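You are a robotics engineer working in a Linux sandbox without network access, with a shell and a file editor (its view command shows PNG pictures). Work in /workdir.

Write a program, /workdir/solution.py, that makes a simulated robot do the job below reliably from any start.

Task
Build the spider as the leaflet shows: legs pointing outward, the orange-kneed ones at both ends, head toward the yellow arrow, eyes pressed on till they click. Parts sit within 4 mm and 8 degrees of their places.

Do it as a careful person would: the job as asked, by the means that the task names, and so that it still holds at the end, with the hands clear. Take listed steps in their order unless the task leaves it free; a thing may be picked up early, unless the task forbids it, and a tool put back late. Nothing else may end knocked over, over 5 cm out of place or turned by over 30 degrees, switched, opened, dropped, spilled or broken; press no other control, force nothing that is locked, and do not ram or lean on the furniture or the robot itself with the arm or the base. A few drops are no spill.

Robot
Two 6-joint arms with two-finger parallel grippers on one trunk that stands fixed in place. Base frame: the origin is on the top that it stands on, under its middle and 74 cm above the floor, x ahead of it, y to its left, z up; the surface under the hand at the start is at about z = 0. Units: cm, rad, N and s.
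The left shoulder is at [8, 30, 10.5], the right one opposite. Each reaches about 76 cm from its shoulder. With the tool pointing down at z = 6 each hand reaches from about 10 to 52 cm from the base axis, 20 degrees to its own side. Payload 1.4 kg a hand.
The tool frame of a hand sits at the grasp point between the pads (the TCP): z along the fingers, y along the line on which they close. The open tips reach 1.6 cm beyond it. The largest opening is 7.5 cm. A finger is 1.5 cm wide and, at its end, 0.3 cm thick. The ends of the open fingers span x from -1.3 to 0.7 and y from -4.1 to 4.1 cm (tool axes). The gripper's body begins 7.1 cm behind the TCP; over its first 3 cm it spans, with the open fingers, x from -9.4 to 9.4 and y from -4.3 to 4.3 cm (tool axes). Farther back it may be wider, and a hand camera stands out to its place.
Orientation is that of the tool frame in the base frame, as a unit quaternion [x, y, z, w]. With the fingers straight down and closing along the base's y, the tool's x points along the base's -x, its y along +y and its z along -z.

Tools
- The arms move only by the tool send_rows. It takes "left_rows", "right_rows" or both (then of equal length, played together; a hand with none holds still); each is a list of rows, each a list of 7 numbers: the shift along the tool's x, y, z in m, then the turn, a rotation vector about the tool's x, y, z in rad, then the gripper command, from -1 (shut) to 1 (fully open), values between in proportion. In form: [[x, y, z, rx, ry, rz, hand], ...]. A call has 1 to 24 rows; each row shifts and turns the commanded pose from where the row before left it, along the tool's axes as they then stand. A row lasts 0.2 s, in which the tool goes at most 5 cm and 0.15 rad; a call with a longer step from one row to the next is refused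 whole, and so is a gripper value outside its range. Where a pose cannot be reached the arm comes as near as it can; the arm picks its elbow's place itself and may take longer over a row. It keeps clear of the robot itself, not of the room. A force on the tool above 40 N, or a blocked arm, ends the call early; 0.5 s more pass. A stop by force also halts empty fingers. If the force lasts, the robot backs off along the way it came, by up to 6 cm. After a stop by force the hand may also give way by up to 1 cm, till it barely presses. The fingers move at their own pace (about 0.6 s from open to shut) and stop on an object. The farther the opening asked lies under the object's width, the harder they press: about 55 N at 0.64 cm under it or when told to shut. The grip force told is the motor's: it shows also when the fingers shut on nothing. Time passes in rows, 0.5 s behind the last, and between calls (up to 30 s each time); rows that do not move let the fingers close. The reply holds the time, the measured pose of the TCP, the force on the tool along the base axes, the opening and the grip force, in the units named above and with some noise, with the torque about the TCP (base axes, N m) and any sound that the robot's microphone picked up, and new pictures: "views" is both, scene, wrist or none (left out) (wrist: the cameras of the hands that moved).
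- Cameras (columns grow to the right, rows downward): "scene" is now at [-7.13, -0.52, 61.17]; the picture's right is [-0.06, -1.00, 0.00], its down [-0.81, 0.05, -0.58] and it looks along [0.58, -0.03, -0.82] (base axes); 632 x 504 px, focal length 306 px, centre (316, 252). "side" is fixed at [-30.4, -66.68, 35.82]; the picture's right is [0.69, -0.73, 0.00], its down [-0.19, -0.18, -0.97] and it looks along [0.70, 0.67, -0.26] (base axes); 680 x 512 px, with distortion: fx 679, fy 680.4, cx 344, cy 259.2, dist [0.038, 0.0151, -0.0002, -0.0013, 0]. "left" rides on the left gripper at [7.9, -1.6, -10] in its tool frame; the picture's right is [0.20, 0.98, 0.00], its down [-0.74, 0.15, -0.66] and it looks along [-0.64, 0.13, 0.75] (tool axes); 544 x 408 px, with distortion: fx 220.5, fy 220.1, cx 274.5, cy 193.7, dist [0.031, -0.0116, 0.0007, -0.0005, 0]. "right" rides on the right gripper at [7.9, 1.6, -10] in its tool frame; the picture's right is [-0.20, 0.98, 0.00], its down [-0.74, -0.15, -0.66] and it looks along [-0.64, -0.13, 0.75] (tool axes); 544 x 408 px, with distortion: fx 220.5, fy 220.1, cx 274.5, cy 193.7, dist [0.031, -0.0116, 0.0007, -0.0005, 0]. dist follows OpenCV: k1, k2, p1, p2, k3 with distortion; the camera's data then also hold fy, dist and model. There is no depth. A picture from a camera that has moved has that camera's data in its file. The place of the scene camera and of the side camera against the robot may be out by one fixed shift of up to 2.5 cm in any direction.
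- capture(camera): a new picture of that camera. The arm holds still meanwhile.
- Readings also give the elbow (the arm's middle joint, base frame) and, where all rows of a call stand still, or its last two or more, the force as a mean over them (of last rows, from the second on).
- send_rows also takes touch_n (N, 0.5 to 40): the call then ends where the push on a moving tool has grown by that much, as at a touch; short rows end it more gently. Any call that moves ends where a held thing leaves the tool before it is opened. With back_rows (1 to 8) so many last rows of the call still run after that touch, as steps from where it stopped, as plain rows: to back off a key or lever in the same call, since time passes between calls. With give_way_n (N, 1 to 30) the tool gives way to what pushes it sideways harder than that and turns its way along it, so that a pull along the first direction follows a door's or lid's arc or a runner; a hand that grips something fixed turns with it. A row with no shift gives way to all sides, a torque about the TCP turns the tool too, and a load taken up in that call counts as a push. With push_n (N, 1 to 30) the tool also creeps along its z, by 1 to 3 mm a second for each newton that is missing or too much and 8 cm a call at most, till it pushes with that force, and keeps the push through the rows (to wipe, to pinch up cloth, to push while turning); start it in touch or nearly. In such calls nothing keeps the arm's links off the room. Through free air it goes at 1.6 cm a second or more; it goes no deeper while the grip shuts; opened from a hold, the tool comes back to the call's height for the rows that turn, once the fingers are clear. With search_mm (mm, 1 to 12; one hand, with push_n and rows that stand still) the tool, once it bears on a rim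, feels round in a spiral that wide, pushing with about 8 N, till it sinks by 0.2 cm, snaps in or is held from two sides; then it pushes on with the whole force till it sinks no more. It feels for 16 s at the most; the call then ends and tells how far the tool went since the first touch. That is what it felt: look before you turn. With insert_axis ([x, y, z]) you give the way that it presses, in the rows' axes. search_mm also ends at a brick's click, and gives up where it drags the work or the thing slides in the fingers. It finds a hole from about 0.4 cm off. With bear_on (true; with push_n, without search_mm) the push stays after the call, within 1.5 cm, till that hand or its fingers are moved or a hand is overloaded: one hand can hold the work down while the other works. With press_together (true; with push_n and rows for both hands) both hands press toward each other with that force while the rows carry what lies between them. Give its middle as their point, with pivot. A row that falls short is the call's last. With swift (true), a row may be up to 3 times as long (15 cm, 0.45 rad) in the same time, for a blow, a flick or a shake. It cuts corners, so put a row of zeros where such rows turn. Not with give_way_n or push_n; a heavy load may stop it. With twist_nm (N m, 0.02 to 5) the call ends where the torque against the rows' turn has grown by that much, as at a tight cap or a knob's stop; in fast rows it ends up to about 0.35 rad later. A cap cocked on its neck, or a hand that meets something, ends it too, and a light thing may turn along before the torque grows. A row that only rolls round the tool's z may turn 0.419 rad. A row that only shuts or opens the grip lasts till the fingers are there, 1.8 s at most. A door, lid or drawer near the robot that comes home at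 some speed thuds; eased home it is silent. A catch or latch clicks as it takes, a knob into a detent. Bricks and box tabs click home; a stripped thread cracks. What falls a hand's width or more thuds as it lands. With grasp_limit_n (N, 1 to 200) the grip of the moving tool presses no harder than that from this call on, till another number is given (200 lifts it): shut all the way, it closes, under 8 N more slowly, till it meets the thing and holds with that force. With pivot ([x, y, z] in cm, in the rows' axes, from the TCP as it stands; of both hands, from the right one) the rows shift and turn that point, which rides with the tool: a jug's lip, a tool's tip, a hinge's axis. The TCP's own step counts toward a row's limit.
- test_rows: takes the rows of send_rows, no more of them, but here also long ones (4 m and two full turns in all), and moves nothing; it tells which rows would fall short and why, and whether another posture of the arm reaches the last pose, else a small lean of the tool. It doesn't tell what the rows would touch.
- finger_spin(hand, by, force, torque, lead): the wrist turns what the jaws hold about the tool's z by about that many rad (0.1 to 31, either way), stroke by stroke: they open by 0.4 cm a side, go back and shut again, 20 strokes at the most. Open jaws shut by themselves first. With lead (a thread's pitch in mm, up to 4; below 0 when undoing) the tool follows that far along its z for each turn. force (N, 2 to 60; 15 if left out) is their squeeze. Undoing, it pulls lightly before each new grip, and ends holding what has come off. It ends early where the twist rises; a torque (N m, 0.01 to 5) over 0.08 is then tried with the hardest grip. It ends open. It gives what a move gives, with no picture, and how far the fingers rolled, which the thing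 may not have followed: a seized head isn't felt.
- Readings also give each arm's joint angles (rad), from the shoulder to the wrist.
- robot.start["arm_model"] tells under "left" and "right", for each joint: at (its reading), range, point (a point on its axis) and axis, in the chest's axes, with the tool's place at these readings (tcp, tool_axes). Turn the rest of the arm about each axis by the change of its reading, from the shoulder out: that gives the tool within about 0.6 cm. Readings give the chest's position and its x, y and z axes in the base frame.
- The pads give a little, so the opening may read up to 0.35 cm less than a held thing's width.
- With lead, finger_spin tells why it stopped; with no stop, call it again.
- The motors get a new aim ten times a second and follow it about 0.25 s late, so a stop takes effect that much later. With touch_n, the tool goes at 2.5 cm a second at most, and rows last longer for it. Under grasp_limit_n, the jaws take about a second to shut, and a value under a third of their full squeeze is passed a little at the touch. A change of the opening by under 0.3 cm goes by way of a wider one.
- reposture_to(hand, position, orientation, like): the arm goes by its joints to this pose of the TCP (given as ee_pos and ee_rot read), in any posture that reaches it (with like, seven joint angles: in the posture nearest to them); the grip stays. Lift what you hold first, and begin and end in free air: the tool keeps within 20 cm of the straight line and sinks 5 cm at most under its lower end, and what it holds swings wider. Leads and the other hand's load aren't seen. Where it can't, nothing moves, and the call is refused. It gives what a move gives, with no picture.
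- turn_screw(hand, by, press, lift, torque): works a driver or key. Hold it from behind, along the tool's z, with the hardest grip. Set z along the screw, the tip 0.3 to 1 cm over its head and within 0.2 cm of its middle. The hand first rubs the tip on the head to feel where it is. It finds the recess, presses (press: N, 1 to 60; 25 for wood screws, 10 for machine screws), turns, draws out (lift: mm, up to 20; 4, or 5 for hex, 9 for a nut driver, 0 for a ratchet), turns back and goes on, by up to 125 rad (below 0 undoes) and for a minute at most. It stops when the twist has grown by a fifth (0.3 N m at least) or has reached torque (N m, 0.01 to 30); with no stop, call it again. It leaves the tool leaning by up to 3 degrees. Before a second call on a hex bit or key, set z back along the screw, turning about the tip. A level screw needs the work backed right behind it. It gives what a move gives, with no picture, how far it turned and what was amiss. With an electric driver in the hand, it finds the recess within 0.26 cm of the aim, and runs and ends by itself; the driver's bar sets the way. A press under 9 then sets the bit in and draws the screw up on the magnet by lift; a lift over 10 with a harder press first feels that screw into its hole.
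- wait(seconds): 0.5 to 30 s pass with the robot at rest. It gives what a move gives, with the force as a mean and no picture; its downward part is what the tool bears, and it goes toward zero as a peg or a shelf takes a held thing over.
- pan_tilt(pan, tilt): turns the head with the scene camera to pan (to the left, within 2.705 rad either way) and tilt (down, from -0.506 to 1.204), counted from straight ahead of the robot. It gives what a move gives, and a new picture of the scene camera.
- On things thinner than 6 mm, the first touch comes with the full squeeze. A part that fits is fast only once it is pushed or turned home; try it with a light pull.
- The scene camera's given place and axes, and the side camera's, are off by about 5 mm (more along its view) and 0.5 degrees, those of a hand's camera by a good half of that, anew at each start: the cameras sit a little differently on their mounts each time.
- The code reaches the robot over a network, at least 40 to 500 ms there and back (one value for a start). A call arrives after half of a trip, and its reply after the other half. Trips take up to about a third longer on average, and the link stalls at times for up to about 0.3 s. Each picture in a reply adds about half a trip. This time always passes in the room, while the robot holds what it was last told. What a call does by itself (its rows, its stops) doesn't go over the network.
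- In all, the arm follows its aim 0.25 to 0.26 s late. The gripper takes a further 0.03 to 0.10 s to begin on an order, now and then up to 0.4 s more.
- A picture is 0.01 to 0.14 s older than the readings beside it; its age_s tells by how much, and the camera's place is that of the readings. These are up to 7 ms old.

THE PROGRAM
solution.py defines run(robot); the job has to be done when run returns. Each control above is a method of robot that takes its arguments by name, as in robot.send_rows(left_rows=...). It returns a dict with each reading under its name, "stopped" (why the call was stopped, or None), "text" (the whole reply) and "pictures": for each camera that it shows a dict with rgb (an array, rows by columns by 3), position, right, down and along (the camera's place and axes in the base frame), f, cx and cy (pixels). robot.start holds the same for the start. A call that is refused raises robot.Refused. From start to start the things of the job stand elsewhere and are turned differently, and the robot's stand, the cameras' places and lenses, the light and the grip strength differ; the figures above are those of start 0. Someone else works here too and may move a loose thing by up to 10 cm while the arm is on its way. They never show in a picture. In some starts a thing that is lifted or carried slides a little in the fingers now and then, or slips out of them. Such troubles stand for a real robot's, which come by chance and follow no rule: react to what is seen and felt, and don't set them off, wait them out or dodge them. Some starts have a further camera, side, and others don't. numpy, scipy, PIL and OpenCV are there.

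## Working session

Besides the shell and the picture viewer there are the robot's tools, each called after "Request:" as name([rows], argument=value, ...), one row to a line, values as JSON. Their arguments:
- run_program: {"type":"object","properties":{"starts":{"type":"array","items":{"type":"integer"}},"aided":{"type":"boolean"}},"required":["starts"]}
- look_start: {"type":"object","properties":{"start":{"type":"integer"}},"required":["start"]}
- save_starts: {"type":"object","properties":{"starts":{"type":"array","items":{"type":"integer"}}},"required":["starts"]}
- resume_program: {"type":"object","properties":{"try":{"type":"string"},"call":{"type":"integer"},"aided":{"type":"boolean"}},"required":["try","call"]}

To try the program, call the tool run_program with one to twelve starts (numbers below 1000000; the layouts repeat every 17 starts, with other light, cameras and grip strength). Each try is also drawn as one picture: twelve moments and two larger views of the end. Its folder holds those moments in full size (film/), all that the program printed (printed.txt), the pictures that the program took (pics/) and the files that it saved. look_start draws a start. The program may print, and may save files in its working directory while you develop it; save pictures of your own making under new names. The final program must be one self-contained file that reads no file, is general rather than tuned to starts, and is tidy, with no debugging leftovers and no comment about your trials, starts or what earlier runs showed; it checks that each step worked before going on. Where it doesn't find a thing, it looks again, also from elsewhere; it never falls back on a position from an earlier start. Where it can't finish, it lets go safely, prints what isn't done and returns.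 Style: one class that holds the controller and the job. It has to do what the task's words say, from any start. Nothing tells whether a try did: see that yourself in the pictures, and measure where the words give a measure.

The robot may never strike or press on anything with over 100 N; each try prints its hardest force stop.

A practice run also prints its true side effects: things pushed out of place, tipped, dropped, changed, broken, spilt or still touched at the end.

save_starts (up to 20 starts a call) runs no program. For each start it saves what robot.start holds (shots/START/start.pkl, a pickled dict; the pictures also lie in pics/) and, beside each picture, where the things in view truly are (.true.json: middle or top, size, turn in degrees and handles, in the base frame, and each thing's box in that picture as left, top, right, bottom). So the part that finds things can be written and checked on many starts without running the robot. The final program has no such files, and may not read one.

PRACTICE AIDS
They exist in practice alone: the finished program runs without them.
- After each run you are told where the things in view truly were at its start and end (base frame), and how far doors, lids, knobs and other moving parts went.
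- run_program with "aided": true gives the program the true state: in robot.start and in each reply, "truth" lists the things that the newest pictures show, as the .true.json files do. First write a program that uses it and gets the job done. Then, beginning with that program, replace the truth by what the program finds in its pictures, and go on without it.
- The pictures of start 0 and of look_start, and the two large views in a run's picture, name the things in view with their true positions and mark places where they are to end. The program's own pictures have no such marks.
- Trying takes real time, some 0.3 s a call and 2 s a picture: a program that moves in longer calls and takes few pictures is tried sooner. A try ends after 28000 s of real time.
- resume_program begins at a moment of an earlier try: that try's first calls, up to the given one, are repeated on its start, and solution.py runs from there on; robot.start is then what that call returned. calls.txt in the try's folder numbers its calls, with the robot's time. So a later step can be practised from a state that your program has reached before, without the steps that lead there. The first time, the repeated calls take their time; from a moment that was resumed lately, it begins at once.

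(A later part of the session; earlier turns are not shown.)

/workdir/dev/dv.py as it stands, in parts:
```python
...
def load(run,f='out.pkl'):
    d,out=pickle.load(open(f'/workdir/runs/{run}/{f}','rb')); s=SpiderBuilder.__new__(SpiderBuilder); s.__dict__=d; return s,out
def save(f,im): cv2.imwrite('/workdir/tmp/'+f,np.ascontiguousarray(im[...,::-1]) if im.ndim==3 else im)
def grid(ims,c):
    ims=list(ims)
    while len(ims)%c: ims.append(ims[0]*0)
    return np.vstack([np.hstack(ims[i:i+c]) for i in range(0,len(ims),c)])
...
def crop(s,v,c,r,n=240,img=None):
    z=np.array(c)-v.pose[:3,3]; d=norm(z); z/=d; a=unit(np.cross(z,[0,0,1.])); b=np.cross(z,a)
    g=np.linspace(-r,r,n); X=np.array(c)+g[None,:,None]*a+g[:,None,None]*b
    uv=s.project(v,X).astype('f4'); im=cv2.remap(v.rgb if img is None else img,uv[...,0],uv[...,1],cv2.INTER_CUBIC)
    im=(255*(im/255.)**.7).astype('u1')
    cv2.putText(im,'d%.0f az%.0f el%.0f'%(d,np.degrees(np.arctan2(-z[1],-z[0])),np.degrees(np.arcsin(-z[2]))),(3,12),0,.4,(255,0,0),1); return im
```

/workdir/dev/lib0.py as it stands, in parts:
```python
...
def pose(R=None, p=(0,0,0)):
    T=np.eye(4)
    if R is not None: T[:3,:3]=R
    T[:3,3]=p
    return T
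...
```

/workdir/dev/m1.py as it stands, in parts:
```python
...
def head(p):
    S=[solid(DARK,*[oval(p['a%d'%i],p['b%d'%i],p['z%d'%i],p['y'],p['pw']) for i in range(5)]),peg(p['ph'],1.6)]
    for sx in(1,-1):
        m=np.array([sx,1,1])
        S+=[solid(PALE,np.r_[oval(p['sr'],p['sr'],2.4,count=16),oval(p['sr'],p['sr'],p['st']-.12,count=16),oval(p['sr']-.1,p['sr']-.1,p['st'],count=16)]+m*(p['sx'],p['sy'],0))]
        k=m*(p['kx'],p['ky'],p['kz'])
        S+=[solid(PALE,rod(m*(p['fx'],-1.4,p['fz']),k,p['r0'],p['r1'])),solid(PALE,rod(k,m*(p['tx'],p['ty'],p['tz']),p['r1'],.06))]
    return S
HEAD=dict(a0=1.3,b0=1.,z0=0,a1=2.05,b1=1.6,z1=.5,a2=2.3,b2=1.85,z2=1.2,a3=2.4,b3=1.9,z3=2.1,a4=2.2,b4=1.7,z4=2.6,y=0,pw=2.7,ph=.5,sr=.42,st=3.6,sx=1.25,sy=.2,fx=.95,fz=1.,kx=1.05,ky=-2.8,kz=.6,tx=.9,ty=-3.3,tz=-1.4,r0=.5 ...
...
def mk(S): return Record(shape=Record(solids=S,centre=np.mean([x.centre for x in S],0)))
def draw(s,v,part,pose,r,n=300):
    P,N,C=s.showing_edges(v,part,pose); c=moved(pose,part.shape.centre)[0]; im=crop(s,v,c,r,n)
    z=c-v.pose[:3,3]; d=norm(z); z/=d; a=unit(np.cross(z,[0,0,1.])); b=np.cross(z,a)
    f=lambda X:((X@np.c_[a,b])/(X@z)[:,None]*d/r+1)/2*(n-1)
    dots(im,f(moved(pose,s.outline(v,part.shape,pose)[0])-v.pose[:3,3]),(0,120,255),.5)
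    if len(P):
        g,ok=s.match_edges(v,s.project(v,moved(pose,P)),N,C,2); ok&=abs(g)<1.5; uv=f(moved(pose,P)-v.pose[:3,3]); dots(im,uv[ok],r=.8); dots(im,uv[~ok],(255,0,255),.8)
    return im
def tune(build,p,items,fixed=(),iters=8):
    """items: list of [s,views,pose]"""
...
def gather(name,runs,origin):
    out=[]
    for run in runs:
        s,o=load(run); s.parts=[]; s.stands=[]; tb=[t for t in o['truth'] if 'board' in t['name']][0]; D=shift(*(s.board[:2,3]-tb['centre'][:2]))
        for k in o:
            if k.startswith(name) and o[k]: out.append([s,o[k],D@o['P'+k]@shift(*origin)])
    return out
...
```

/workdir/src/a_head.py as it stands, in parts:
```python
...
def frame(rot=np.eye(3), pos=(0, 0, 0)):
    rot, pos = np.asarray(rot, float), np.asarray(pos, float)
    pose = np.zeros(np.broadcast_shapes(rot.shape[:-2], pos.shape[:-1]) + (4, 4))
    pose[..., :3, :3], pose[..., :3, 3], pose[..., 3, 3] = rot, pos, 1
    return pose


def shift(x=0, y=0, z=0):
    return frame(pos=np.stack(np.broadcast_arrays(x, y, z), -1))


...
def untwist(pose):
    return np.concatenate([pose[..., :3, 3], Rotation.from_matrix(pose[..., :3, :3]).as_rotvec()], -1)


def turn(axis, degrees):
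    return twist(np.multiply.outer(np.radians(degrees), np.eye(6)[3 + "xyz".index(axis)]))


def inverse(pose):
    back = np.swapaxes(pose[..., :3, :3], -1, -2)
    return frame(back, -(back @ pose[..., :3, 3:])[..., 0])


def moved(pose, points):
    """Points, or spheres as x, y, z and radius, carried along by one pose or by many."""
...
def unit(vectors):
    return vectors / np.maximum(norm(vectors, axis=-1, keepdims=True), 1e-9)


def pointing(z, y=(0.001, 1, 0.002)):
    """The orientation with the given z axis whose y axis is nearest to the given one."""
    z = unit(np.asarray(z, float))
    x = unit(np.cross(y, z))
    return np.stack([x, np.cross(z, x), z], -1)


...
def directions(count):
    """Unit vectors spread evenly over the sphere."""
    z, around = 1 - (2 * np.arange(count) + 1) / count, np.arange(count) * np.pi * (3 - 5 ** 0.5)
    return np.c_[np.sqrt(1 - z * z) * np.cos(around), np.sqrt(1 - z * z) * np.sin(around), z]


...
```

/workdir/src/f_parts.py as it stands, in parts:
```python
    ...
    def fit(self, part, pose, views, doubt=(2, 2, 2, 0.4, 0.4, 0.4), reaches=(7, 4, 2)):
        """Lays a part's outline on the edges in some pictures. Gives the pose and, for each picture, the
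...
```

```bash
cd /workdir; cat dev/m1.py; cat dev/cal0.py; ls runs; ls tmp | head -80; cat mont.py crop.py
```

```text
from dv import *
def peg(h,L): return solid(PALE,square(h,0),square(h,-L+.15),square(h-.1,-L))
def head(p):
    S=[solid(DARK,*[oval(p['a%d'%i],p['b%d'%i],p['z%d'%i],p['y'],p['pw']) for i in range(5)]),peg(p['ph'],1.6)]
    for sx in(1,-1):
        m=np.array([sx,1,1])
        S+=[solid(PALE,np.r_[oval(p['sr'],p['sr'],2.4,count=16),oval(p['sr'],p['sr'],p['st']-.12,count=16),oval(p['sr']-.1,p['sr']-.1,p['st'],count=16)]+m*(p['sx'],p['sy'],0))]
        k=m*(p['kx'],p['ky'],p['kz'])
        S+=[solid(PALE,rod(m*(p['fx'],-1.4,p['fz']),k,p['r0'],p['r1'])),solid(PALE,rod(k,m*(p['tx'],p['ty'],p['tz']),p['r1'],.06))]
    return S
HEAD=dict(a0=1.3,b0=1.,z0=0,a1=2.05,b1=1.6,z1=.5,a2=2.3,b2=1.85,z2=1.2,a3=2.4,b3=1.9,z3=2.1,a4=2.2,b4=1.7,z4=2.6,y=0,pw=2.7,ph=.5,sr=.42,st=3.6,sx=1.25,sy=.2,fx=.95,fz=1.,kx=1.05,ky=-2.8,kz=.6,tx=.9,ty=-3.3,tz=-1.4,r0=.55,r1=.45)
def abdomen(p):
    c=np.array([0,p['y'],p['z']]); R=np.array([p['a'],p['b'],p['c']])
    S=[solid(DARK,ball(c,R,300)),solid(DARK,oval(p['cr'],p['cr'],p['cz']),oval(p['cr'],p['cr'],1.2)),peg(p['ph'],1.6)]
    for sx in(1,-1):
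        m=np.array([sx,1,1]); S+=[solid(PALE,rod(m*(p['s0x'],p['y']+4.2,p['s0z']),m*(p['s1x'],p['s1y'],p['s1z']),.42,.17))]
        for k in range(3):
            x,w=lattice(np.linspace(0,p['w%d'%k],5),[0,p['t']]).T; y=p['c%d'%k]-w-x*p['sl%d'%k]
            P=np.c_[x,y,R[2]*np.sqrt(np.maximum(1-(x/R[0])**2-(y/R[1])**2,0))+.03]; S+=[solid(ORANGE,c+P*m,c+P*m*.97)]
    return S
ABD=dict(y=0,z=3.1,a=2.9,b=4.8,c=2.6,cr=1.2,cz=0,ph=.62,s0x=.45,s0z=2.8,s1x=.6,s1y=5.6,s1z=2.6,t=.65,w0=1.7,w1=1.8,w2=1.4,c0=-.7,c1=1.1,c2=2.9,sl0=.75,sl1=.7,sl2=.85)
def eye(p):
    t=np.radians([0,20,40,60,78]); return [solid(RED,oval(p['r'],p['r'],0),oval(p['r'],p['r'],p['h']),*[oval(p['r2']*np.cos(a),p['r2']*np.cos(a),p['h']+p['d']*np.sin(a)) for a in t[1:]])]
EYE=dict(r=.82,h=1.1,d=.8,r2=.82)
def leg(p,col):
    hip=np.array([p['hx'],0,.6]);k=np.array([p['kx'],0,p['kz']]);a=np.array([p['ax'],0,p['az']]);f=np.array([p['fx'],0,p['fz']])
    return [solid(DARK,rod((0,0,0),(0,0,p['hz']),p['hr'],p['hr'])),solid(DARK,rod(hip,k,p['t0'],p['t1'])),solid(col,ball(k,p['kr'])),solid(DARK,rod(k,a,p['s0'],p['s1'])),solid(col,ball(a,p['ar'])),solid(DARK,rod(a,f,p['f0'],p['f1']),ball(f,p['f1'],20))]
LONG=dict(hx=0,hz=.9,hr=.56,kx=5.0,kz=5.55,ax=10.8,az=2.6,fx=13.7,fz=-3.4,t0=.58,t1=.55,kr=.67,s0=.55,s1=.4,ar=.48,f0=.38,f1=.18)
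SHORT=dict(LONG,kx=3.95,kz=4.35,ax=8.4,az=1.9,fx=11.)
def mk(S): return Record(shape=Record(solids=S,centre=np.mean([x.centre for x in S],0)))
def draw(s,v,part,pose,r,n=300):
    P,N,C=s.showing_edges(v,part,pose); c=moved(pose,part.shape.centre)[0]; im=crop(s,v,c,r,n)
    z=c-v.pose[:3,3]; d=norm(z); z/=d; a=unit(np.cross(z,[0,0,1.])); b=np.cross(z,a)
    f=lambda X:((X@np.c_[a,b])/(X@z)[:,None]*d/r+1)/2*(n-1)
    dots(im,f(moved(pose,s.outline(v,part.shape,pose)[0])-v.pose[:3,3]),(0,120,255),.5)
    if len(P):
        g,ok=s.match_edges(v,s.project(v,moved(pose,P)),N,C,2); ok&=abs(g)<1.5; uv=f(moved(pose,P)-v.pose[:3,3]); dots(im,uv[ok],r=.8); dots(im,uv[~ok],(255,0,255),.8)
    return im
def tune(build,p,items,fixed=(),iters=8):
    """items: list of [s,views,pose]"""
    keys=[k for k in p if k not in fixed]; p0=dict(p)
    for it in range(iters):
        part=mk(build(p)); alts=[mk(build(dict(p,**{k:p[k]+.01}))) for k in keys]; A=[];b=[];reach=6 if it<3 else 3
        for I in items:
            s,V,pose=I; pose=I[2]=s.fit(part,pose,V,reaches=(8,5,3) if it==0 else (3,))[0]; K=[];J=[];g_=[]
            for vi,v in enumerate(V):
                P,N,C=s.showing_edges(v,part,pose)
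                if len(P)<10: continue
                Pa,Na,O=s.outline(v,part.shape,pose); idx=cdist(P,Pa).argmin(1); O=O[idx]; sg=np.sign((N*Na[idx]).sum(1))
                uv=s.project(v,moved(pose,P)); g,ok=s.match_edges(v,uv,N,C,reach); w=ok/np.sqrt(1+(g/(reach/3))**2)
                def sup(pt):
                    out=np.zeros(len(P))
                    for j,x in enumerate(pt.shape.solids): m=O==j; out[m]=(s.project(v,moved(pose,x.corners))@Na[idx][m].T).max(0)
                    return out*sg
                s0=sup(part); K.append(np.array([(sup(a)-s0)/.01 for a in alts]).T*w[:,None])
                Jp=np.array([((s.project(v,moved(pose@twist(e*1e-4),P))-uv)*N).sum(1)/1e-4 for e in np.eye(6)]).T; Jv=np.zeros((len(P),2*len(V))); Jv[:,2*vi:2*vi+2]=N
                J.append(np.c_[Jp,Jv]*w[:,None]); g_.append(g*w)
            K=np.vstack(K);J=np.vstack(J);g=np.hstack(g_); A.append(K-J@np.linalg.lstsq(J,K,1e-6)[0]); b.append(g-J@np.linalg.lstsq(J,g,1e-6)[0])
        A=np.vstack(A);b=np.hstack(b); lam=15; d=np.linalg.solve(A.T@A+(lam+60)*np.eye(len(keys)),A.T@b+lam*np.array([p0[k]-p[k] for k in keys]))
        for k,x in zip(keys,d): p[k]+=x
    print('rms',b.std().round(2),{k:round(float(x),2) for k,x in p.items()}); X=np.vstack([x.corners for x in build(p)]); print('bbox',X.min(0),X.max(0),np.ptp(X,axis=0))
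    return mk(build(p))
def gather(name,runs,origin):
    out=[]
    for run in runs:
        s,o=load(run); s.parts=[]; s.stands=[]; tb=[t for t in o['truth'] if 'board' in t['name']][0]; D=shift(*(s.board[:2,3]-tb['centre'][:2]))
        for k in o:
            if k.startswith(name) and o[k]: out.append([s,o[k],D@o['P'+k]@shift(*origin)])
    return out
if __name__=='__main__':
    ims=[]
    I=gather('spider abdomen',['011_start3','011_start7','011_start12'],(0,-.4,-2.05)); c=shift(0,.4,2.05); best=[]
    for ax in 'xy': P,t=I[2][0].fit(mk(abdomen(ABD)),I[2][2]@c@turn(ax,180)@inverse(c),I[2][1]); best.append((t[:,0].sum(),P))
    I[2][2]=max(best,key=lambda b:b[0])[1]
    part=tune(abdomen,ABD,I,fixed=('cz',)); ims+=[draw(s,v,part,P,6.5) for s,V,P in I for v in (V[1],V[3],V[5])]
    I=gather('spider head',['011_start12','011_start7'],(0,.75,-1.0)); c=shift(0,-.2,1.3); best=[]; s,V,P=I[1]
    for yaw in range(0,360,30): Q,t=s.fit(mk(head(HEAD)),frame(pos=moved(P,(0,-.75,1))[0])@turn('z',yaw)@turn('x',-151)@inverse(c),V,reaches=(12,8,5,3)); best.append((t[:,0].sum(),Q))
    I[1][2]=max(best,key=lambda b:b[0])[1]
    part=tune(head,HEAD,I,fixed=('z0',)); ims+=[draw(s,v,part,P,4) for s,V,P in I for v in V[1:]]; print(I[0][2])
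    save('a.png',grid(ims[:20],5))
from vis0 import *
from scipy.optimize import least_squares
OFF={'left':np.radians([-0.09,0.15,0.18,0.73,-0.93,-0.77]),'right':np.radians([1.12,0.16,0.08,-0.83,2.03,-2.08])}
M0={'left':np.array([[0.2023, -0.7382, -0.6436, 7.8457], [0.9793, 0.1522, 0.1332, -1.5972], [-0.0004, -0.6572, 0.7537, -10.045], [0.0, 0.0, 0.0, 1.0]]),'right':np.array([[-0.2035, -0.7381, -0.6433, 7.9009], [0.9791, -0.1529, -0.1343, 1.6048], [0.0008, -0.6571, 0.7538, -10.1214], [0.0, 0.0, 0.0, 1.0]])}
DM={'left':dpose(np.r_[-0.03,0.1,-0.43,np.radians([-0.1,0.06,0.06])]),'right':dpose(np.r_[-0.21,-0.01,-0.24,np.radians([-0.15,0.24,0.22])])}
def load0(run,tag=None):
    st,V=views(run,tag)
    for v in V:
        h=v['cam'];k=Kin(st['arm_model'][h],st['chest position']); v['T']=k.fk(k.ik(camT(v['p'])@inv(M0[h]))+OFF[h]); v['C']=v['T']@M0[h]@DM[h]
        o='left' if h=='right' else 'right';k=Kin(st['arm_model'][o],st['chest position']); v['To']=k.fk(k.ik(pose(Rot.from_quat(v['rd'][o+'_ee_rot']).as_matrix(),v['rd'][o+'_ee_pos']))+OFF[o])
    return st,V
002_start0
003_start0
004_start0
004_start16
005_start0
005_start12
005_start16
005_start7
006_start0
006_start12
006_start16
006_start7
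007_start1
007_start2
007_start3
007_start4
007_start5
007_start6
008_start12
008_start3
008_start7
009_start12
009_start3
009_start7
010_start12
010_start3
010_start7
011_start12
011_start3
011_start7
a.png
b.png
m0.png
m1.png
m2.png
import sys,cv2,numpy as np,os
# mont.py out cols scale files...
out,cols,s=sys.argv[1],int(sys.argv[2]),float(sys.argv[3]); ims=[]
for f in sys.argv[4:]:
    im=cv2.imread(f); im=cv2.resize(im,(int(544*s),int(408*s)),interpolation=cv2.INTER_CUBIC if s>1 else cv2.INTER_AREA); cv2.putText(im,os.path.basename(f)[:-4],(5,18),0,.6,(0,0,255),2); ims.append(im)
while len(ims)%cols: ims.append(ims[0]*0)
cv2.imwrite(out,np.vstack([np.hstack(ims[i:i+cols]) for i in range(0,len(ims),cols)]))
import sys,cv2
# crop.py in out x0 y0 x1 y1 scale
im=cv2.imread(sys.argv[1]); x0,y0,x1,y1=map(int,sys.argv[3:7]); s=float(sys.argv[7])
cv2.imwrite(sys.argv[2],cv2.resize(im[y0:y1,x0:x1],None,fx=s,fy=s,interpolation=cv2.INTER_CUBIC))
```

View /workdir/start0/pics/000_scene.png

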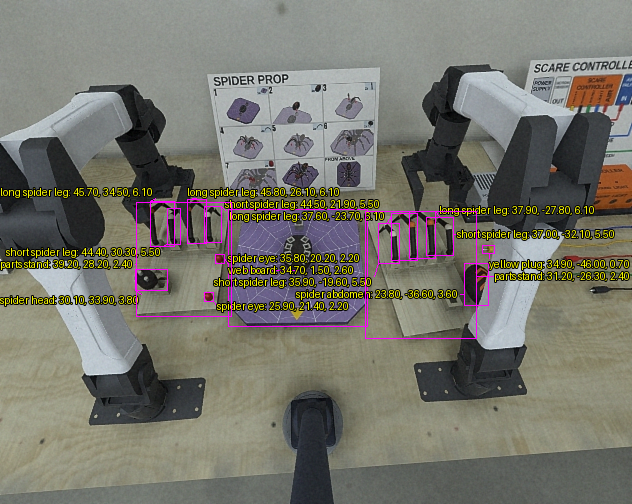

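```bash
cd /workdir/dev; cat > m2.py <<'E'
from m1 import *
ims=[]
for run in ['011_start3','011_start7','011_start12']:
    s,o=load(run)
    print(run,[(k,len(o[k])) for k in o if not k.startswith('P')])
    for t in o['truth']:
        if 'spider' in t['name'] or 'stand' in t['name'] or 'board' in t['name']:
            if run=='011_start7' or 'head' in t['name']: print({k:t[k] for k in t if k not in('box',)})
s,o=load('011_start7')
for run in ['011_start3','011_start7','011_start12']:
    s,o=load(run)
    for k in o:
        if k.startswith('spider head'):
            tb=[t for t in o['truth'] if 'board' in t['name']][0]; D=np.r_[s.board[:2,3]-tb['centre'][:2],0]
            ims+=[crop(s,v,o['P'+k][:3,3]+D,4.5,220) for v in o[k]]
save('a.png',grid(ims,7))
E
python m2.py
```

```text
011_start3 [('boardleft', 10), ('boardright', 10), ('truth', 16), ('long spider leg1', 4), ('short spider leg2', 4), ('short spider leg5', 4), ('long spider leg6', 3), ('spider abdomen8', 7), ('spider head9', 7), ('spider eye10', 3), ('spider eye11', 6)]
{'name': 'spider head', 'centre': [12.4, 33.4, 2.0], 'size': [4.8, 5.3, 5.2], 'yaw': -121.0, 'tilt': 81, 'foot_top_z': [-1.5, 5.4]}
011_start7 [('boardleft', 10), ('boardright', 10), ('truth', 16), ('long spider leg1', 4), ('short spider leg2', 4), ('short spider leg5', 4), ('long spider leg6', 4), ('spider abdomen8', 6), ('spider head9', 7), ('spider eye10', 6), ('spider eye11', 0)]
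{'name': 'web board', 'centre': [38.2, -1.2, 2.6], 'size': [30.0, 32.0, 5.2], 'yaw': -89.0, 'tilt': 0, 'foot_top_z': [0.0, 5.2]}
{'name': 'long spider leg', 'centre': [46.0, -30.8, 6.1], 'size': [14.5, 1.3, 9.8], 'yaw': 8.0, 'tilt': 0, 'foot_top_z': [1.2, 11.0]}
{'name': 'long spider leg', 'centre': [45.4, -26.6, 6.1], 'size': [14.5, 1.3, 9.8], 'yaw': 8.0, 'tilt': 0, 'foot_top_z': [1.2, 11.0]}
{'name': 'short spider leg', 'centre': [45.2, -35.1, 5.5], 'size': [11.8, 1.3, 8.6], 'yaw': 8.0, 'tilt': 0, 'foot_top_z': [1.2, 9.8]}
{'name': 'short spider leg', 'centre': [43.5, -22.6, 5.5], 'size': [11.8, 1.3, 8.6], 'yaw': 8.0, 'tilt': 0, 'foot_top_z': [1.2, 9.8]}
{'name': 'short spider leg', 'centre': [42.5, 21.9, 5.5], 'size': [11.8, 1.3, 8.6], 'yaw': 0.0, 'tilt': 0, 'foot_top_z': [1.2, 9.8]}
{'name': 'short spider leg', 'centre': [42.5, 30.3, 5.5], 'size': [11.8, 1.3, 8.6], 'yaw': 0.0, 'tilt': 0, 'foot_top_z': [1.2, 9.8]}
{'name': 'long spider leg', 'centre': [43.8, 26.1, 6.1], 'size': [14.5, 1.3, 9.8], 'yaw': 0.0, 'tilt': 0, 'foot_top_z': [1.2, 11.0]}
{'name': 'long spider leg', 'centre': [43.8, 34.5, 6.1], 'size': [14.5, 1.3, 9.8], 'yaw': 0.0, 'tilt': 0, 'foot_top_z': [1.2, 11.0]}
{'name': 'spider abdomen', 'centre': [26.0, -35.7, 4.8], 'size': [5.8, 10.4, 7.3], 'yaw': -94.0, 'tilt': 0, 'foot_top_z': [1.2, 8.5]}
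{'name': 'spider head', 'centre': [26.2, 43.1, 2.1], 'size': [4.8, 5.3, 5.2], 'yaw': -96.0, 'tilt': 151, 'foot_top_z': [-1.5, 5.6]}
{'name': 'spider eye', 'centre': [28.3, 17.1, 1.0], 'size': [1.7, 1.7, 1.9], 'yaw': -54.0, 'tilt': 165, 'foot_top_z': [-0.2, 2.2]}
{'name': 'spider eye', 'centre': [41.8, 17.5, 1.0], 'size': [1.7, 1.7, 1.9], 'yaw': -169.0, 'tilt': 0, 'foot_top_z': [0.0, 1.9]}
{'name': 'parts stand', 'centre': [37.3, 28.2, 2.4], 'size': [17.0, 32.0, 4.8], 'yaw': -90.0, 'tilt': 0, 'foot_top_z': [0.0, 4.8]}
{'name': 'parts stand', 'centre': [39.2, -29.6, 2.4], 'size': [17.0, 32.0, 4.8], 'yaw': -82.0, 'tilt': 0, 'foot_top_z': [0.0, 4.8]}
011_start12 [('boardleft', 10), ('boardright', 10), ('truth', 16), ('long spider leg1', 4), ('short spider leg2', 4), ('short spider leg5', 4), ('long spider leg6', 4), ('spider abdomen8', 7), ('spider head9', 7), ('spider eye10', 3), ('spider eye11', 0)]
{'name': 'spider head', 'centre': [21.9, 28.7, 3.8], 'size': [4.8, 5.3, 5.2], 'yaw': -79.0, 'tilt': 0, 'foot_top_z': [1.2, 6.4]}
```

View /workdir/tmp/a.png

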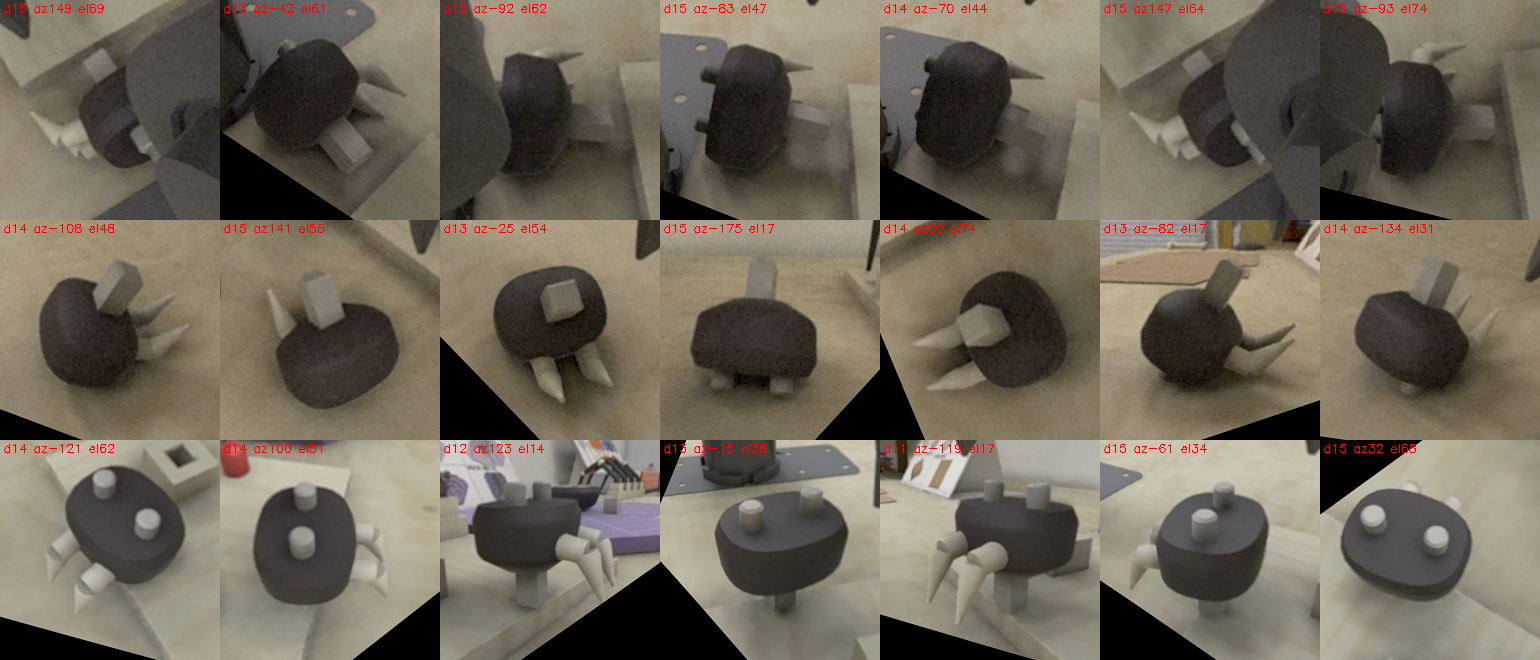

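```bash
cd /workdir/dev; cat > m2.py <<'E'
from m1 import *
def align(I,part):
    for s,V,P in I:
        for v in V:
            Q=s.fit(part,P,[v],doubt=(1,1,1,.003,.003,.003),reaches=(12,8,5,3))[0]
            c=part.shape.centre; d=moved(Q,c)[0]-moved(P,c)[0]; z=unit(moved(P,c)[0]-v.pose[:3,3]); d-=z*(d@z)
            v.pose=frame(pos=-d)@v.pose
if __name__=='__main__':
    ims=[]
    HEAD.update(a0=1.14,b0=.96,a1=2.21,b1=1.76,z1=.71,a2=2.33,b2=1.79,z2=1.03,a3=2.39,b3=1.9,z3=2.15,a4=2.16,b4=1.72,z4=2.62,ph=.53,sr=.39,sx=1.2,sy=0,fx=1.1,kx=1.07,ky=-2.9,kz=.8,tx=.84)
    I=gather('spider head',['011_start12','011_start7'],(0,.75,-1.0)); c=shift(0,-.75,1); best=[]; s,V,P=I[1]
    for sg in(1,-1):
      for yaw in range(0,360,30): Q,t=s.fit(mk(head(HEAD)),frame(pos=moved(P,(0,-.75,1))[0])@turn('z',yaw)@turn('x',sg*151)@inverse(c),V,reaches=(12,8,5,3)); best.append((t[:,0].sum(),Q,sg,yaw,t[:,1].sum()))
    best.sort(key=lambda b:-b[0]); print([(b[0],)+b[2:] for b in best[:5]]); I[1][2]=best[0][1]
    for k in range(3):
        for x in I: x[2]=x[0].fit(mk(head(HEAD)),x[2],x[1])[0]
        align(I,mk(head(HEAD)))
    part=tune(head,HEAD,I,fixed=('z0',)); align(I,part)
    part=tune(head,HEAD,I,fixed=('z0',)); ims+=[draw(s,v,part,P,4) for s,V,P in I for v in V]; print(I[0][2],I[1][2])
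    save('a.png',grid(ims[:20],5))
E
python m2.py
```

```text
[(np.int64(380), 1, 240, np.int64(566)), (np.int64(378), 1, 270, np.int64(566)), (np.int64(374), 1, 300, np.int64(565)), (np.int64(337), -1, 60, np.int64(641)), (np.int64(329), -1, 90, np.int64(647))]
rms 0.44 {'a0': 1.16, 'b0': 0.83, 'z0': 0.0, 'a1': 2.23, 'b1': 1.77, 'z1': 0.74, 'a2': 2.35, 'b2': 1.9, 'z2': 1.18, 'a3': 2.39, 'b3': 1.93, 'z3': 2.24, 'a4': 2.18, 'b4': 1.78, 'z4': 2.68, 'y': -0.07, 'pw': 2.65, 'ph': 0.53, 'sr': 0.4, 'st': 3.58, 'sx': 1.17, 'sy': -0.11, 'fx': 0.89, 'fz': 1.14, 'kx': 0.95, 'ky': -2.67, 'kz': 1.04, 'tx': 0.87, 'ty': -3.27, 'tz': -1.38, 'r0': 0.55, 'r1': 0.45}
bbox [-2.39 -3.33 -1.6 ] [2.39 1.86 3.58] [4.79 5.19 5.18]
rms 0.47 {'a0': 1.17, 'b0': 0.79, 'z0': 0.0, 'a1': 2.25, 'b1': 1.8, 'z1': 0.8, 'a2': 2.36, 'b2': 1.94, 'z2': 1.3, 'a3': 2.39, 'b3': 1.94, 'z3': 2.28, 'a4': 2.21, 'b4': 1.8, 'z4': 2.67, 'y': -0.09, 'pw': 2.64, 'ph': 0.53, 'sr': 0.4, 'st': 3.63, 'sx': 1.17, 'sy': -0.1, 'fx': 0.84, 'fz': 1.17, 'kx': 0.84, 'ky': -2.7, 'kz': 1.14, 'tx': 0.93, 'ty': -3.18, 'tz': -1.39, 'r0': 0.53, 'r1': 0.48}
bbox [-2.39 -3.24 -1.6 ] [2.39 1.85 3.63] [4.79 5.1  5.23]
[[ 0.19  0.98  0.01 21.75]
 [-0.98  0.19 -0.01 28.66]
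 [-0.01 -0.01  1.    2.97]
 [ 0.    0.    0.    1.  ]] [[-0.08 -0.85 -0.52 26.56]
 [-1.    0.06  0.06 43.08]
 [-0.02  0.52 -0.85  3.4 ]
 [ 0.    0.    0.    1.  ]]
```

View /workdir/tmp/a.png

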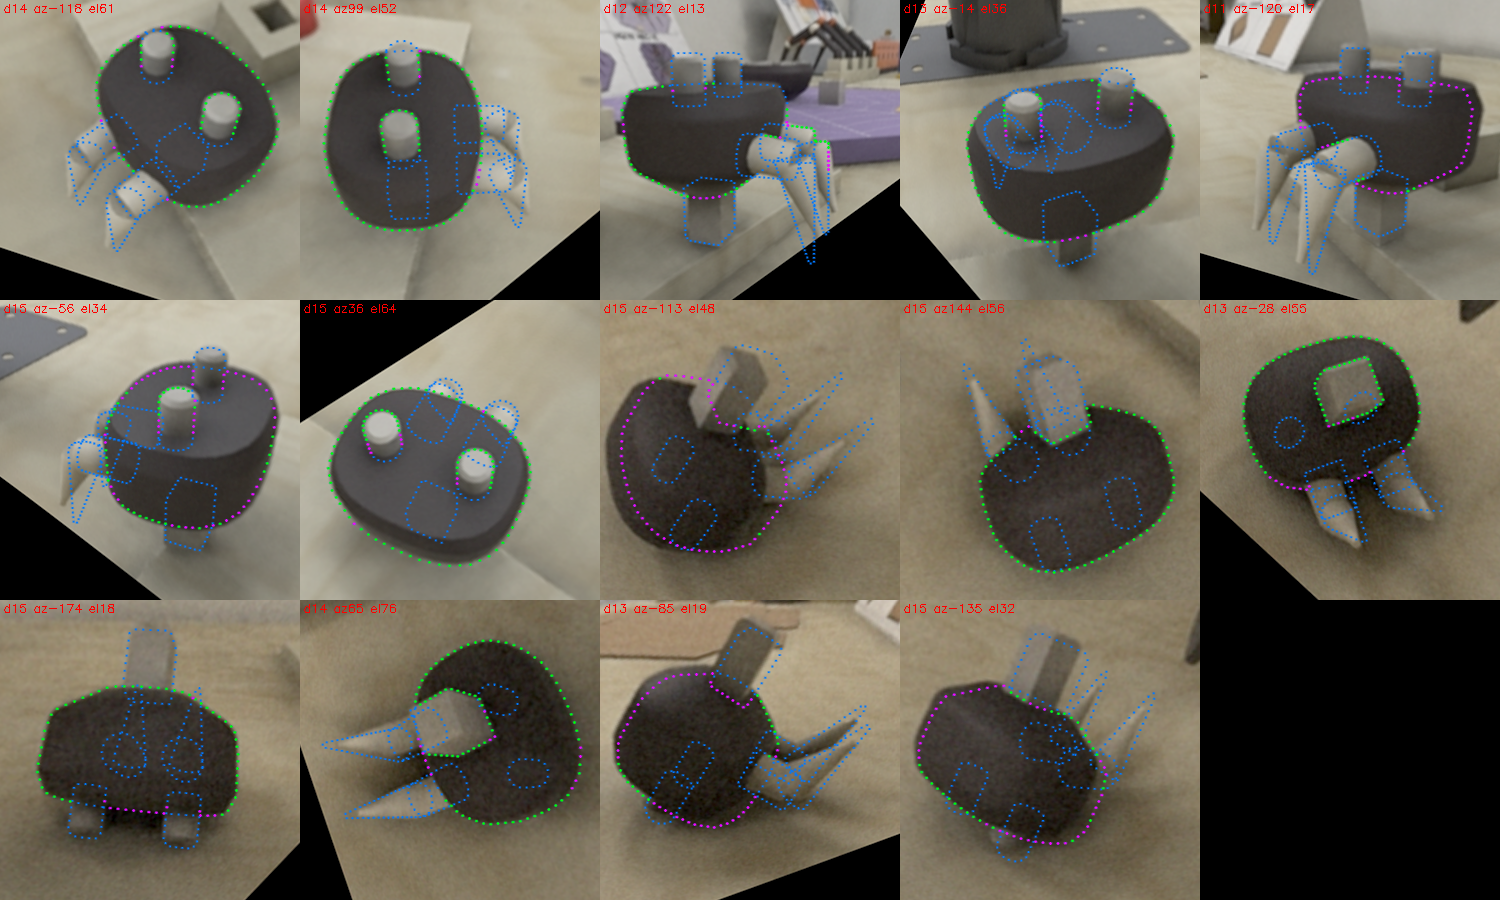

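```bash
cd /workdir/dev; cat > m3.py <<'E'
from m2 import *
HEAD.update({'a0': 1.16, 'b0': 0.83, 'z0': 0.0, 'a1': 2.23, 'b1': 1.77, 'z1': 0.74, 'a2': 2.35, 'b2': 1.9, 'z2': 1.18, 'a3': 2.39, 'b3': 1.93, 'z3': 2.24, 'a4': 2.18, 'b4': 1.78, 'z4': 2.68, 'y': -0.07, 'pw': 2.65, 'ph': 0.53, 'sr': 0.4, 'st': 3.58, 'sx': 1.17, 'sy': -0.11})
I=gather('spider head',['011_start12','011_start7'],(0,.75,-1.0)); c=shift(0,-.75,1); s,V,P=I[1]; part=mk(head(HEAD))
I[1][2]=frame(pos=moved(P,(0,-.75,1))[0])@turn('z',264)@turn('x',151)@inverse(c)
ims=[]
for s,V,P in I:
    P,t=s.fit(part,P,V); P,t=s.fit(part,P,V); print(untwist(P))
    for v,tt in zip(V,t):
        Q,t2=s.fit(part,P,[v],doubt=(1,1,1,.003,.003,.003),reaches=(12,8,5,3))
        print(tt,t2[0],(Q[:3,3]-P[:3,3])@v.pose[:3,:3],np.degrees(v.read)); ims.append(draw(s,v,part,P,4,220))
save('a.png',grid(ims,7))
E
python m3.py
```

```text
[21.72 28.64  3.04 -0.01  0.01 -1.39]
[80 89] [83 89] [ 0.   -0.04  0.12] [ -3.45 -15.19 111.65  78.93 -14.   -36.08]
[21 91] [90 91] [ 0.2  -0.16  0.09] [  4.19  -8.73 108.64  83.51  23.9   61.71]
[34 66] [35 67] [-0.07  0.04 -0.13] [ 39.8   -5.56 121.24  88.95  58.81  94.36]
[46 75] [59 74] [0.1  0.02 0.03] [ 13.05  -0.91 108.57  86.66 -16.3  -94.46]
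[14 64] [44 64] [-0.49  0.16 -0.77] [-39.52 -14.46 122.64  79.76 -51.98 -76.17]
[ 5 87] [77 92] [ 0.15 -0.32 -0.84] [-12.99  -0.63 102.86  87.36 -31.23 -85.38]
[  5 105] [102 107] [-0.07 -0.88 -0.21] [ 31.75  14.23 103.01  81.8   24.02 -27.46]
[26.58 43.08  3.34  1.85 -2.03 -0.53]
[47 73] [44 74] [-0.45  0.76 -1.32] [ 20.92  -2.68 108.14  62.76 -19.44 -18.5 ]
[73 77] [74 77] [-0.06 -0.07  0.04] [30.79  7.57 98.07 81.27 13.45 62.11]
[ 85 101] [ 84 101] [ 0.    0.05 -0.05] [ 37.83  14.4   91.84  76.91 -13.37 -61.97]
[19 67] [50 64] [ 0.16  0.02 -0.03] [ 74.65  -6.77 126.85  52.88  62.83  38.49]
[77 91] [77 92] [ 0.01  0.   -0.04] [  63.31   -6.13  119.09   75.27   12.89 -100.34]
[33 70] [32 70] [-0.3   0.41 -1.63] [  4.08 -13.95 125.81  68.49 -56.15 -97.77]
[47 71] [42 72] [-0.2   0.19 -0.78] [ 16.02 -27.36 130.31  45.06 -25.09  -6.41]
```

View /workdir/tmp/a.png

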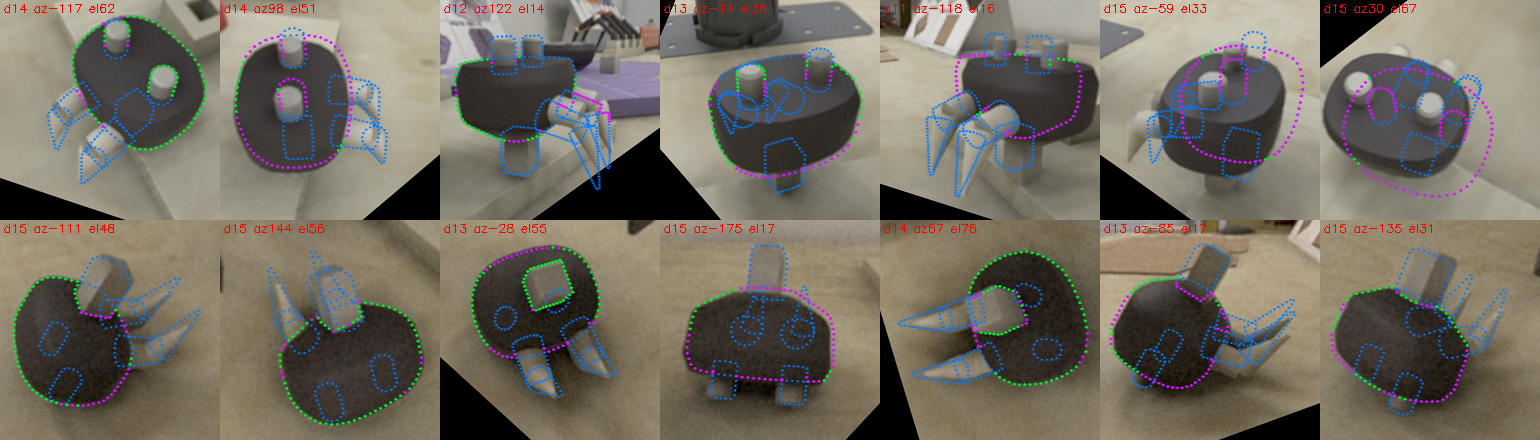

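```bash
cd /workdir/dev; cat > m3.py <<'E'
from m2 import *
HEAD.update({'a0': 1.16, 'b0': 1., 'z0': 0.0, 'a1': 2.23, 'b1': 1.85, 'z1': 0.74, 'a2': 2.35, 'b2': 2., 'z2': 1.18, 'a3': 2.39, 'b3': 2., 'z3': 2.24, 'a4': 2.18, 'b4': 1.8, 'z4': 2.68, 'y': 0, 'pw': 2.65, 'ph': 0.53, 'sr': 0.4, 'st': 3.6, 'sx': 1.17, 'sy': 0})
I=gather('spider head',['011_start12','011_start7','011_start3'],(0,.75,-1.0)); c=shift(0,-.75,1); s,V,P=I[1]; part=mk(head(HEAD))
I[1][2]=frame(pos=moved(P,(0,-.75,1))[0])@turn('z',264)@turn('x',151)@inverse(c)
s,V,P=I[2]; V=I[2][1]=[V[1],V[3],V[4]]; best=[]
for yaw in range(0,360,30):
  for ax,a in (('x',-81),('x',81),('y',81),('y',-81)):
    Q,t=s.fit(part,frame(pos=moved(P,(0,-.75,1))[0])@turn('z',yaw)@turn(ax,a)@inverse(c),V,reaches=(12,8,5,3)); best.append((t[:,0].sum(),Q,yaw,ax,a,t[:,1].sum()))
best.sort(key=lambda b:-b[0]); print([(int(b[0]),)+b[2:5] for b in best[:5]]); I[2][2]=best[0][1]
s,V,P=I[0]; I[0][1]=V[:4]; I.append([s,[V[5]],s.fit(part,P,[V[5]],reaches=(14,10,5,3))[0]]); I.append([s,[V[6]],s.fit(part,P,[V[6]],doubt=(1,1,1,.01,.01,.01),reaches=(14,10,5,3))[0]])
part=tune(head,HEAD,I,fixed=('z0',)); part=tune(head,HEAD,I,fixed=('z0',)); ims=[draw(s,v,part,P,4) for s,V,P in I for v in V]; print(I[0][2],I[1][2],I[2][2])
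save('a.png',grid(ims[:15],5))
E
python m3.py
```

```text
[(98, 150, 'y', 81), (98, 300, 'y', -81), (97, 180, 'y', 81), (96, 0, 'y', -81), (87, 240, 'x', 81)]
rms 0.34 {'a0': 1.29, 'b0': 1.02, 'z0': 0.0, 'a1': 2.3, 'b1': 1.84, 'z1': 0.84, 'a2': 2.35, 'b2': 1.88, 'z2': 1.13, 'a3': 2.41, 'b3': 1.93, 'z3': 2.16, 'a4': 2.23, 'b4': 1.75, 'z4': 2.63, 'y': 0.04, 'pw': 2.59, 'ph': 0.53, 'sr': 0.39, 'st': 3.51, 'sx': 1.17, 'sy': 0.01, 'fx': 0.96, 'fz': 1.3, 'kx': 0.96, 'ky': -3.01, 'kz': 0.94, 'tx': 0.87, 'ty': -3.21, 'tz': -1.41, 'r0': 0.55, 'r1': 0.2}
bbox [-2.41 -3.27 -1.6 ] [2.41 1.97 3.51] [4.82 5.25 5.11]
rms 0.34 {'a0': 1.34, 'b0': 1.04, 'z0': 0.0, 'a1': 2.3, 'b1': 1.84, 'z1': 0.84, 'a2': 2.33, 'b2': 1.86, 'z2': 1.05, 'a3': 2.41, 'b3': 1.93, 'z3': 2.13, 'a4': 2.23, 'b4': 1.75, 'z4': 2.62, 'y': 0.05, 'pw': 2.58, 'ph': 0.52, 'sr': 0.39, 'st': 3.5, 'sx': 1.17, 'sy': 0.02, 'fx': 0.98, 'fz': 1.3, 'kx': 1.07, 'ky': -3.02, 'kz': 0.94, 'tx': 0.92, 'ty': -3.17, 'tz': -1.41, 'r0': 0.57, 'r1': 0.16}
bbox [-2.41 -3.23 -1.6 ] [2.41 1.98 3.5 ] [4.82 5.21 5.1 ]
[[ 0.16  0.99  0.01 21.62]
 [-0.99  0.16  0.01 28.61]
 [ 0.01 -0.01  1.    3.1 ]
 [ 0.    0.    0.    1.  ]] [[-0.1  -0.88 -0.46 26.6 ]
 [-1.    0.09  0.04 43.08]
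 [ 0.    0.46 -0.89  3.31]
 [ 0.    0.    0.    1.  ]] [[-0.17 -0.03 -0.98 14.53]
 [-0.3  -0.95  0.08 32.82]
 [-0.94  0.31  0.15  2.24]
 [ 0.    0.    0.    1.  ]]
```

View /workdir/tmp/a.png

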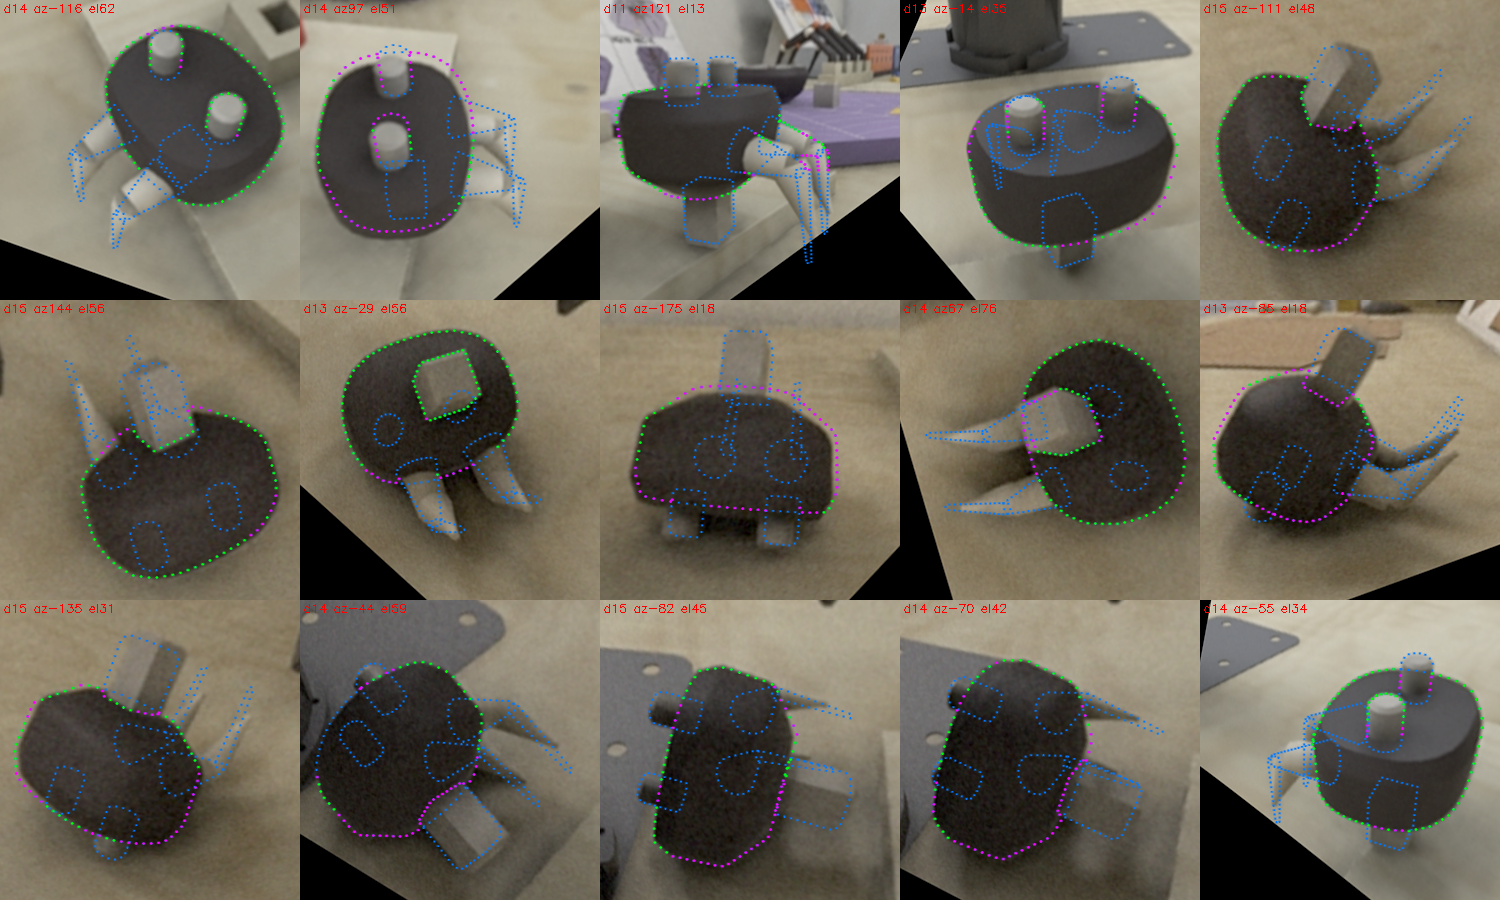

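```bash
cd /workdir/dev; cat > m4.py <<'E'
from m2 import *
HEAD.update({'a0': 1.3, 'b0': 1.04, 'z0': 0.0, 'a1': 2.3, 'b1': 1.84, 'z1': 0.83, 'a2': 2.33, 'b2': 1.86, 'z2': 1.05, 'a3': 2.4, 'b3': 1.92, 'z3': 2.14, 'a4': 2.21, 'b4': 1.77, 'z4': 2.62, 'y': 0., 'pw': 2.6, 'ph': 0.52, 'sr': 0.39, 'st': 3.55, 'sx': 1.18, 'sy': 0.0,'fx':.9,'fz':1.2,'kx':1.0,'ky':-2.85,'kz':.85,'tx':.75,'ty':-3.3,'tz':-1.05,'r0':.5,'r1':.47})
I=gather('spider head',['011_start12','011_start7'],(0,.75,-1.0)); c=shift(0,-.75,1); s,V,P=I[1]; part=mk(head(HEAD))
I[1][2]=frame(pos=moved(P,(0,-.75,1))[0])@turn('z',264)@turn('x',151)@inverse(c); I[0][1]=I[0][1][:4]
ims=[]
for (s,V,P),ks in zip(I,((1,2),(2,4,5,6))):
    P=s.fit(part,P,V)[0]
    for k in ks: ims.append(draw(s,V[k],part,s.fit(part,P,[V[k]],doubt=(.3,.3,.3,.01,.01,.01))[0],4,250))
I=gather('spider eye',['011_start3','011_start12'],(0,0,-.95)); I=[x for x in I if len(x[1])==3]
I2=gather('spider eye',['011_start3','011_start7'],(0,0,0)); I2=[x for x in I2 if len(x[1])>3]
for x in I2:
    s,V,P=x; best=[]
    for d in directions(30):
        Q,t=s.fit(mk(eye(EYE)),frame(pointing(d),P[:3,3])@shift(z=-.95),V); best.append((t[:,0].sum(),Q))
    best.sort(key=lambda b:-b[0]); x[2]=best[0][1]; print([(int(b[0]),b[1][:3,2].round(1)) for b in best[:8]])
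I+=I2
part=tune(eye,EYE,I); ims+=[draw(s,v,part,P,1.8,250) for s,V,P in I for v in V]
save('a.png',grid(ims[:24],6))
E
python m4.py
```

```text
[(205, array([ 0.9,  0.4, -0.2])), (204, array([ 0.9,  0.4, -0.2])), (204, array([ 0.9,  0.4, -0.2])), (201, array([ 0.9,  0.4, -0.2])), (199, array([ 0.9,  0.4, -0.2])), (157, array([0.6, 0.8, 0.2])), (155, array([0.6, 0.8, 0.2])), (155, array([-0.9, -0.3,  0.3]))]
[(209, array([-0.1,  0.2, -1. ])), (209, array([-0.1,  0.2, -1. ])), (208, array([-0.1,  0.2, -1. ])), (207, array([-0.1,  0.3, -0.9])), (207, array([-0.1,  0.2, -1. ])), (207, array([-0.1,  0.2, -1. ])), (182, array([-0.2,  0.3, -0.9])), (168, array([ 0. , -0.2,  1. ]))]
rms 0.41 {'r': 0.83, 'h': 1.16, 'd': 0.77, 'r2': 0.82}
bbox [-0.83 -0.83  0.  ] [0.83 0.83 1.92] [1.66 1.66 1.92]
```

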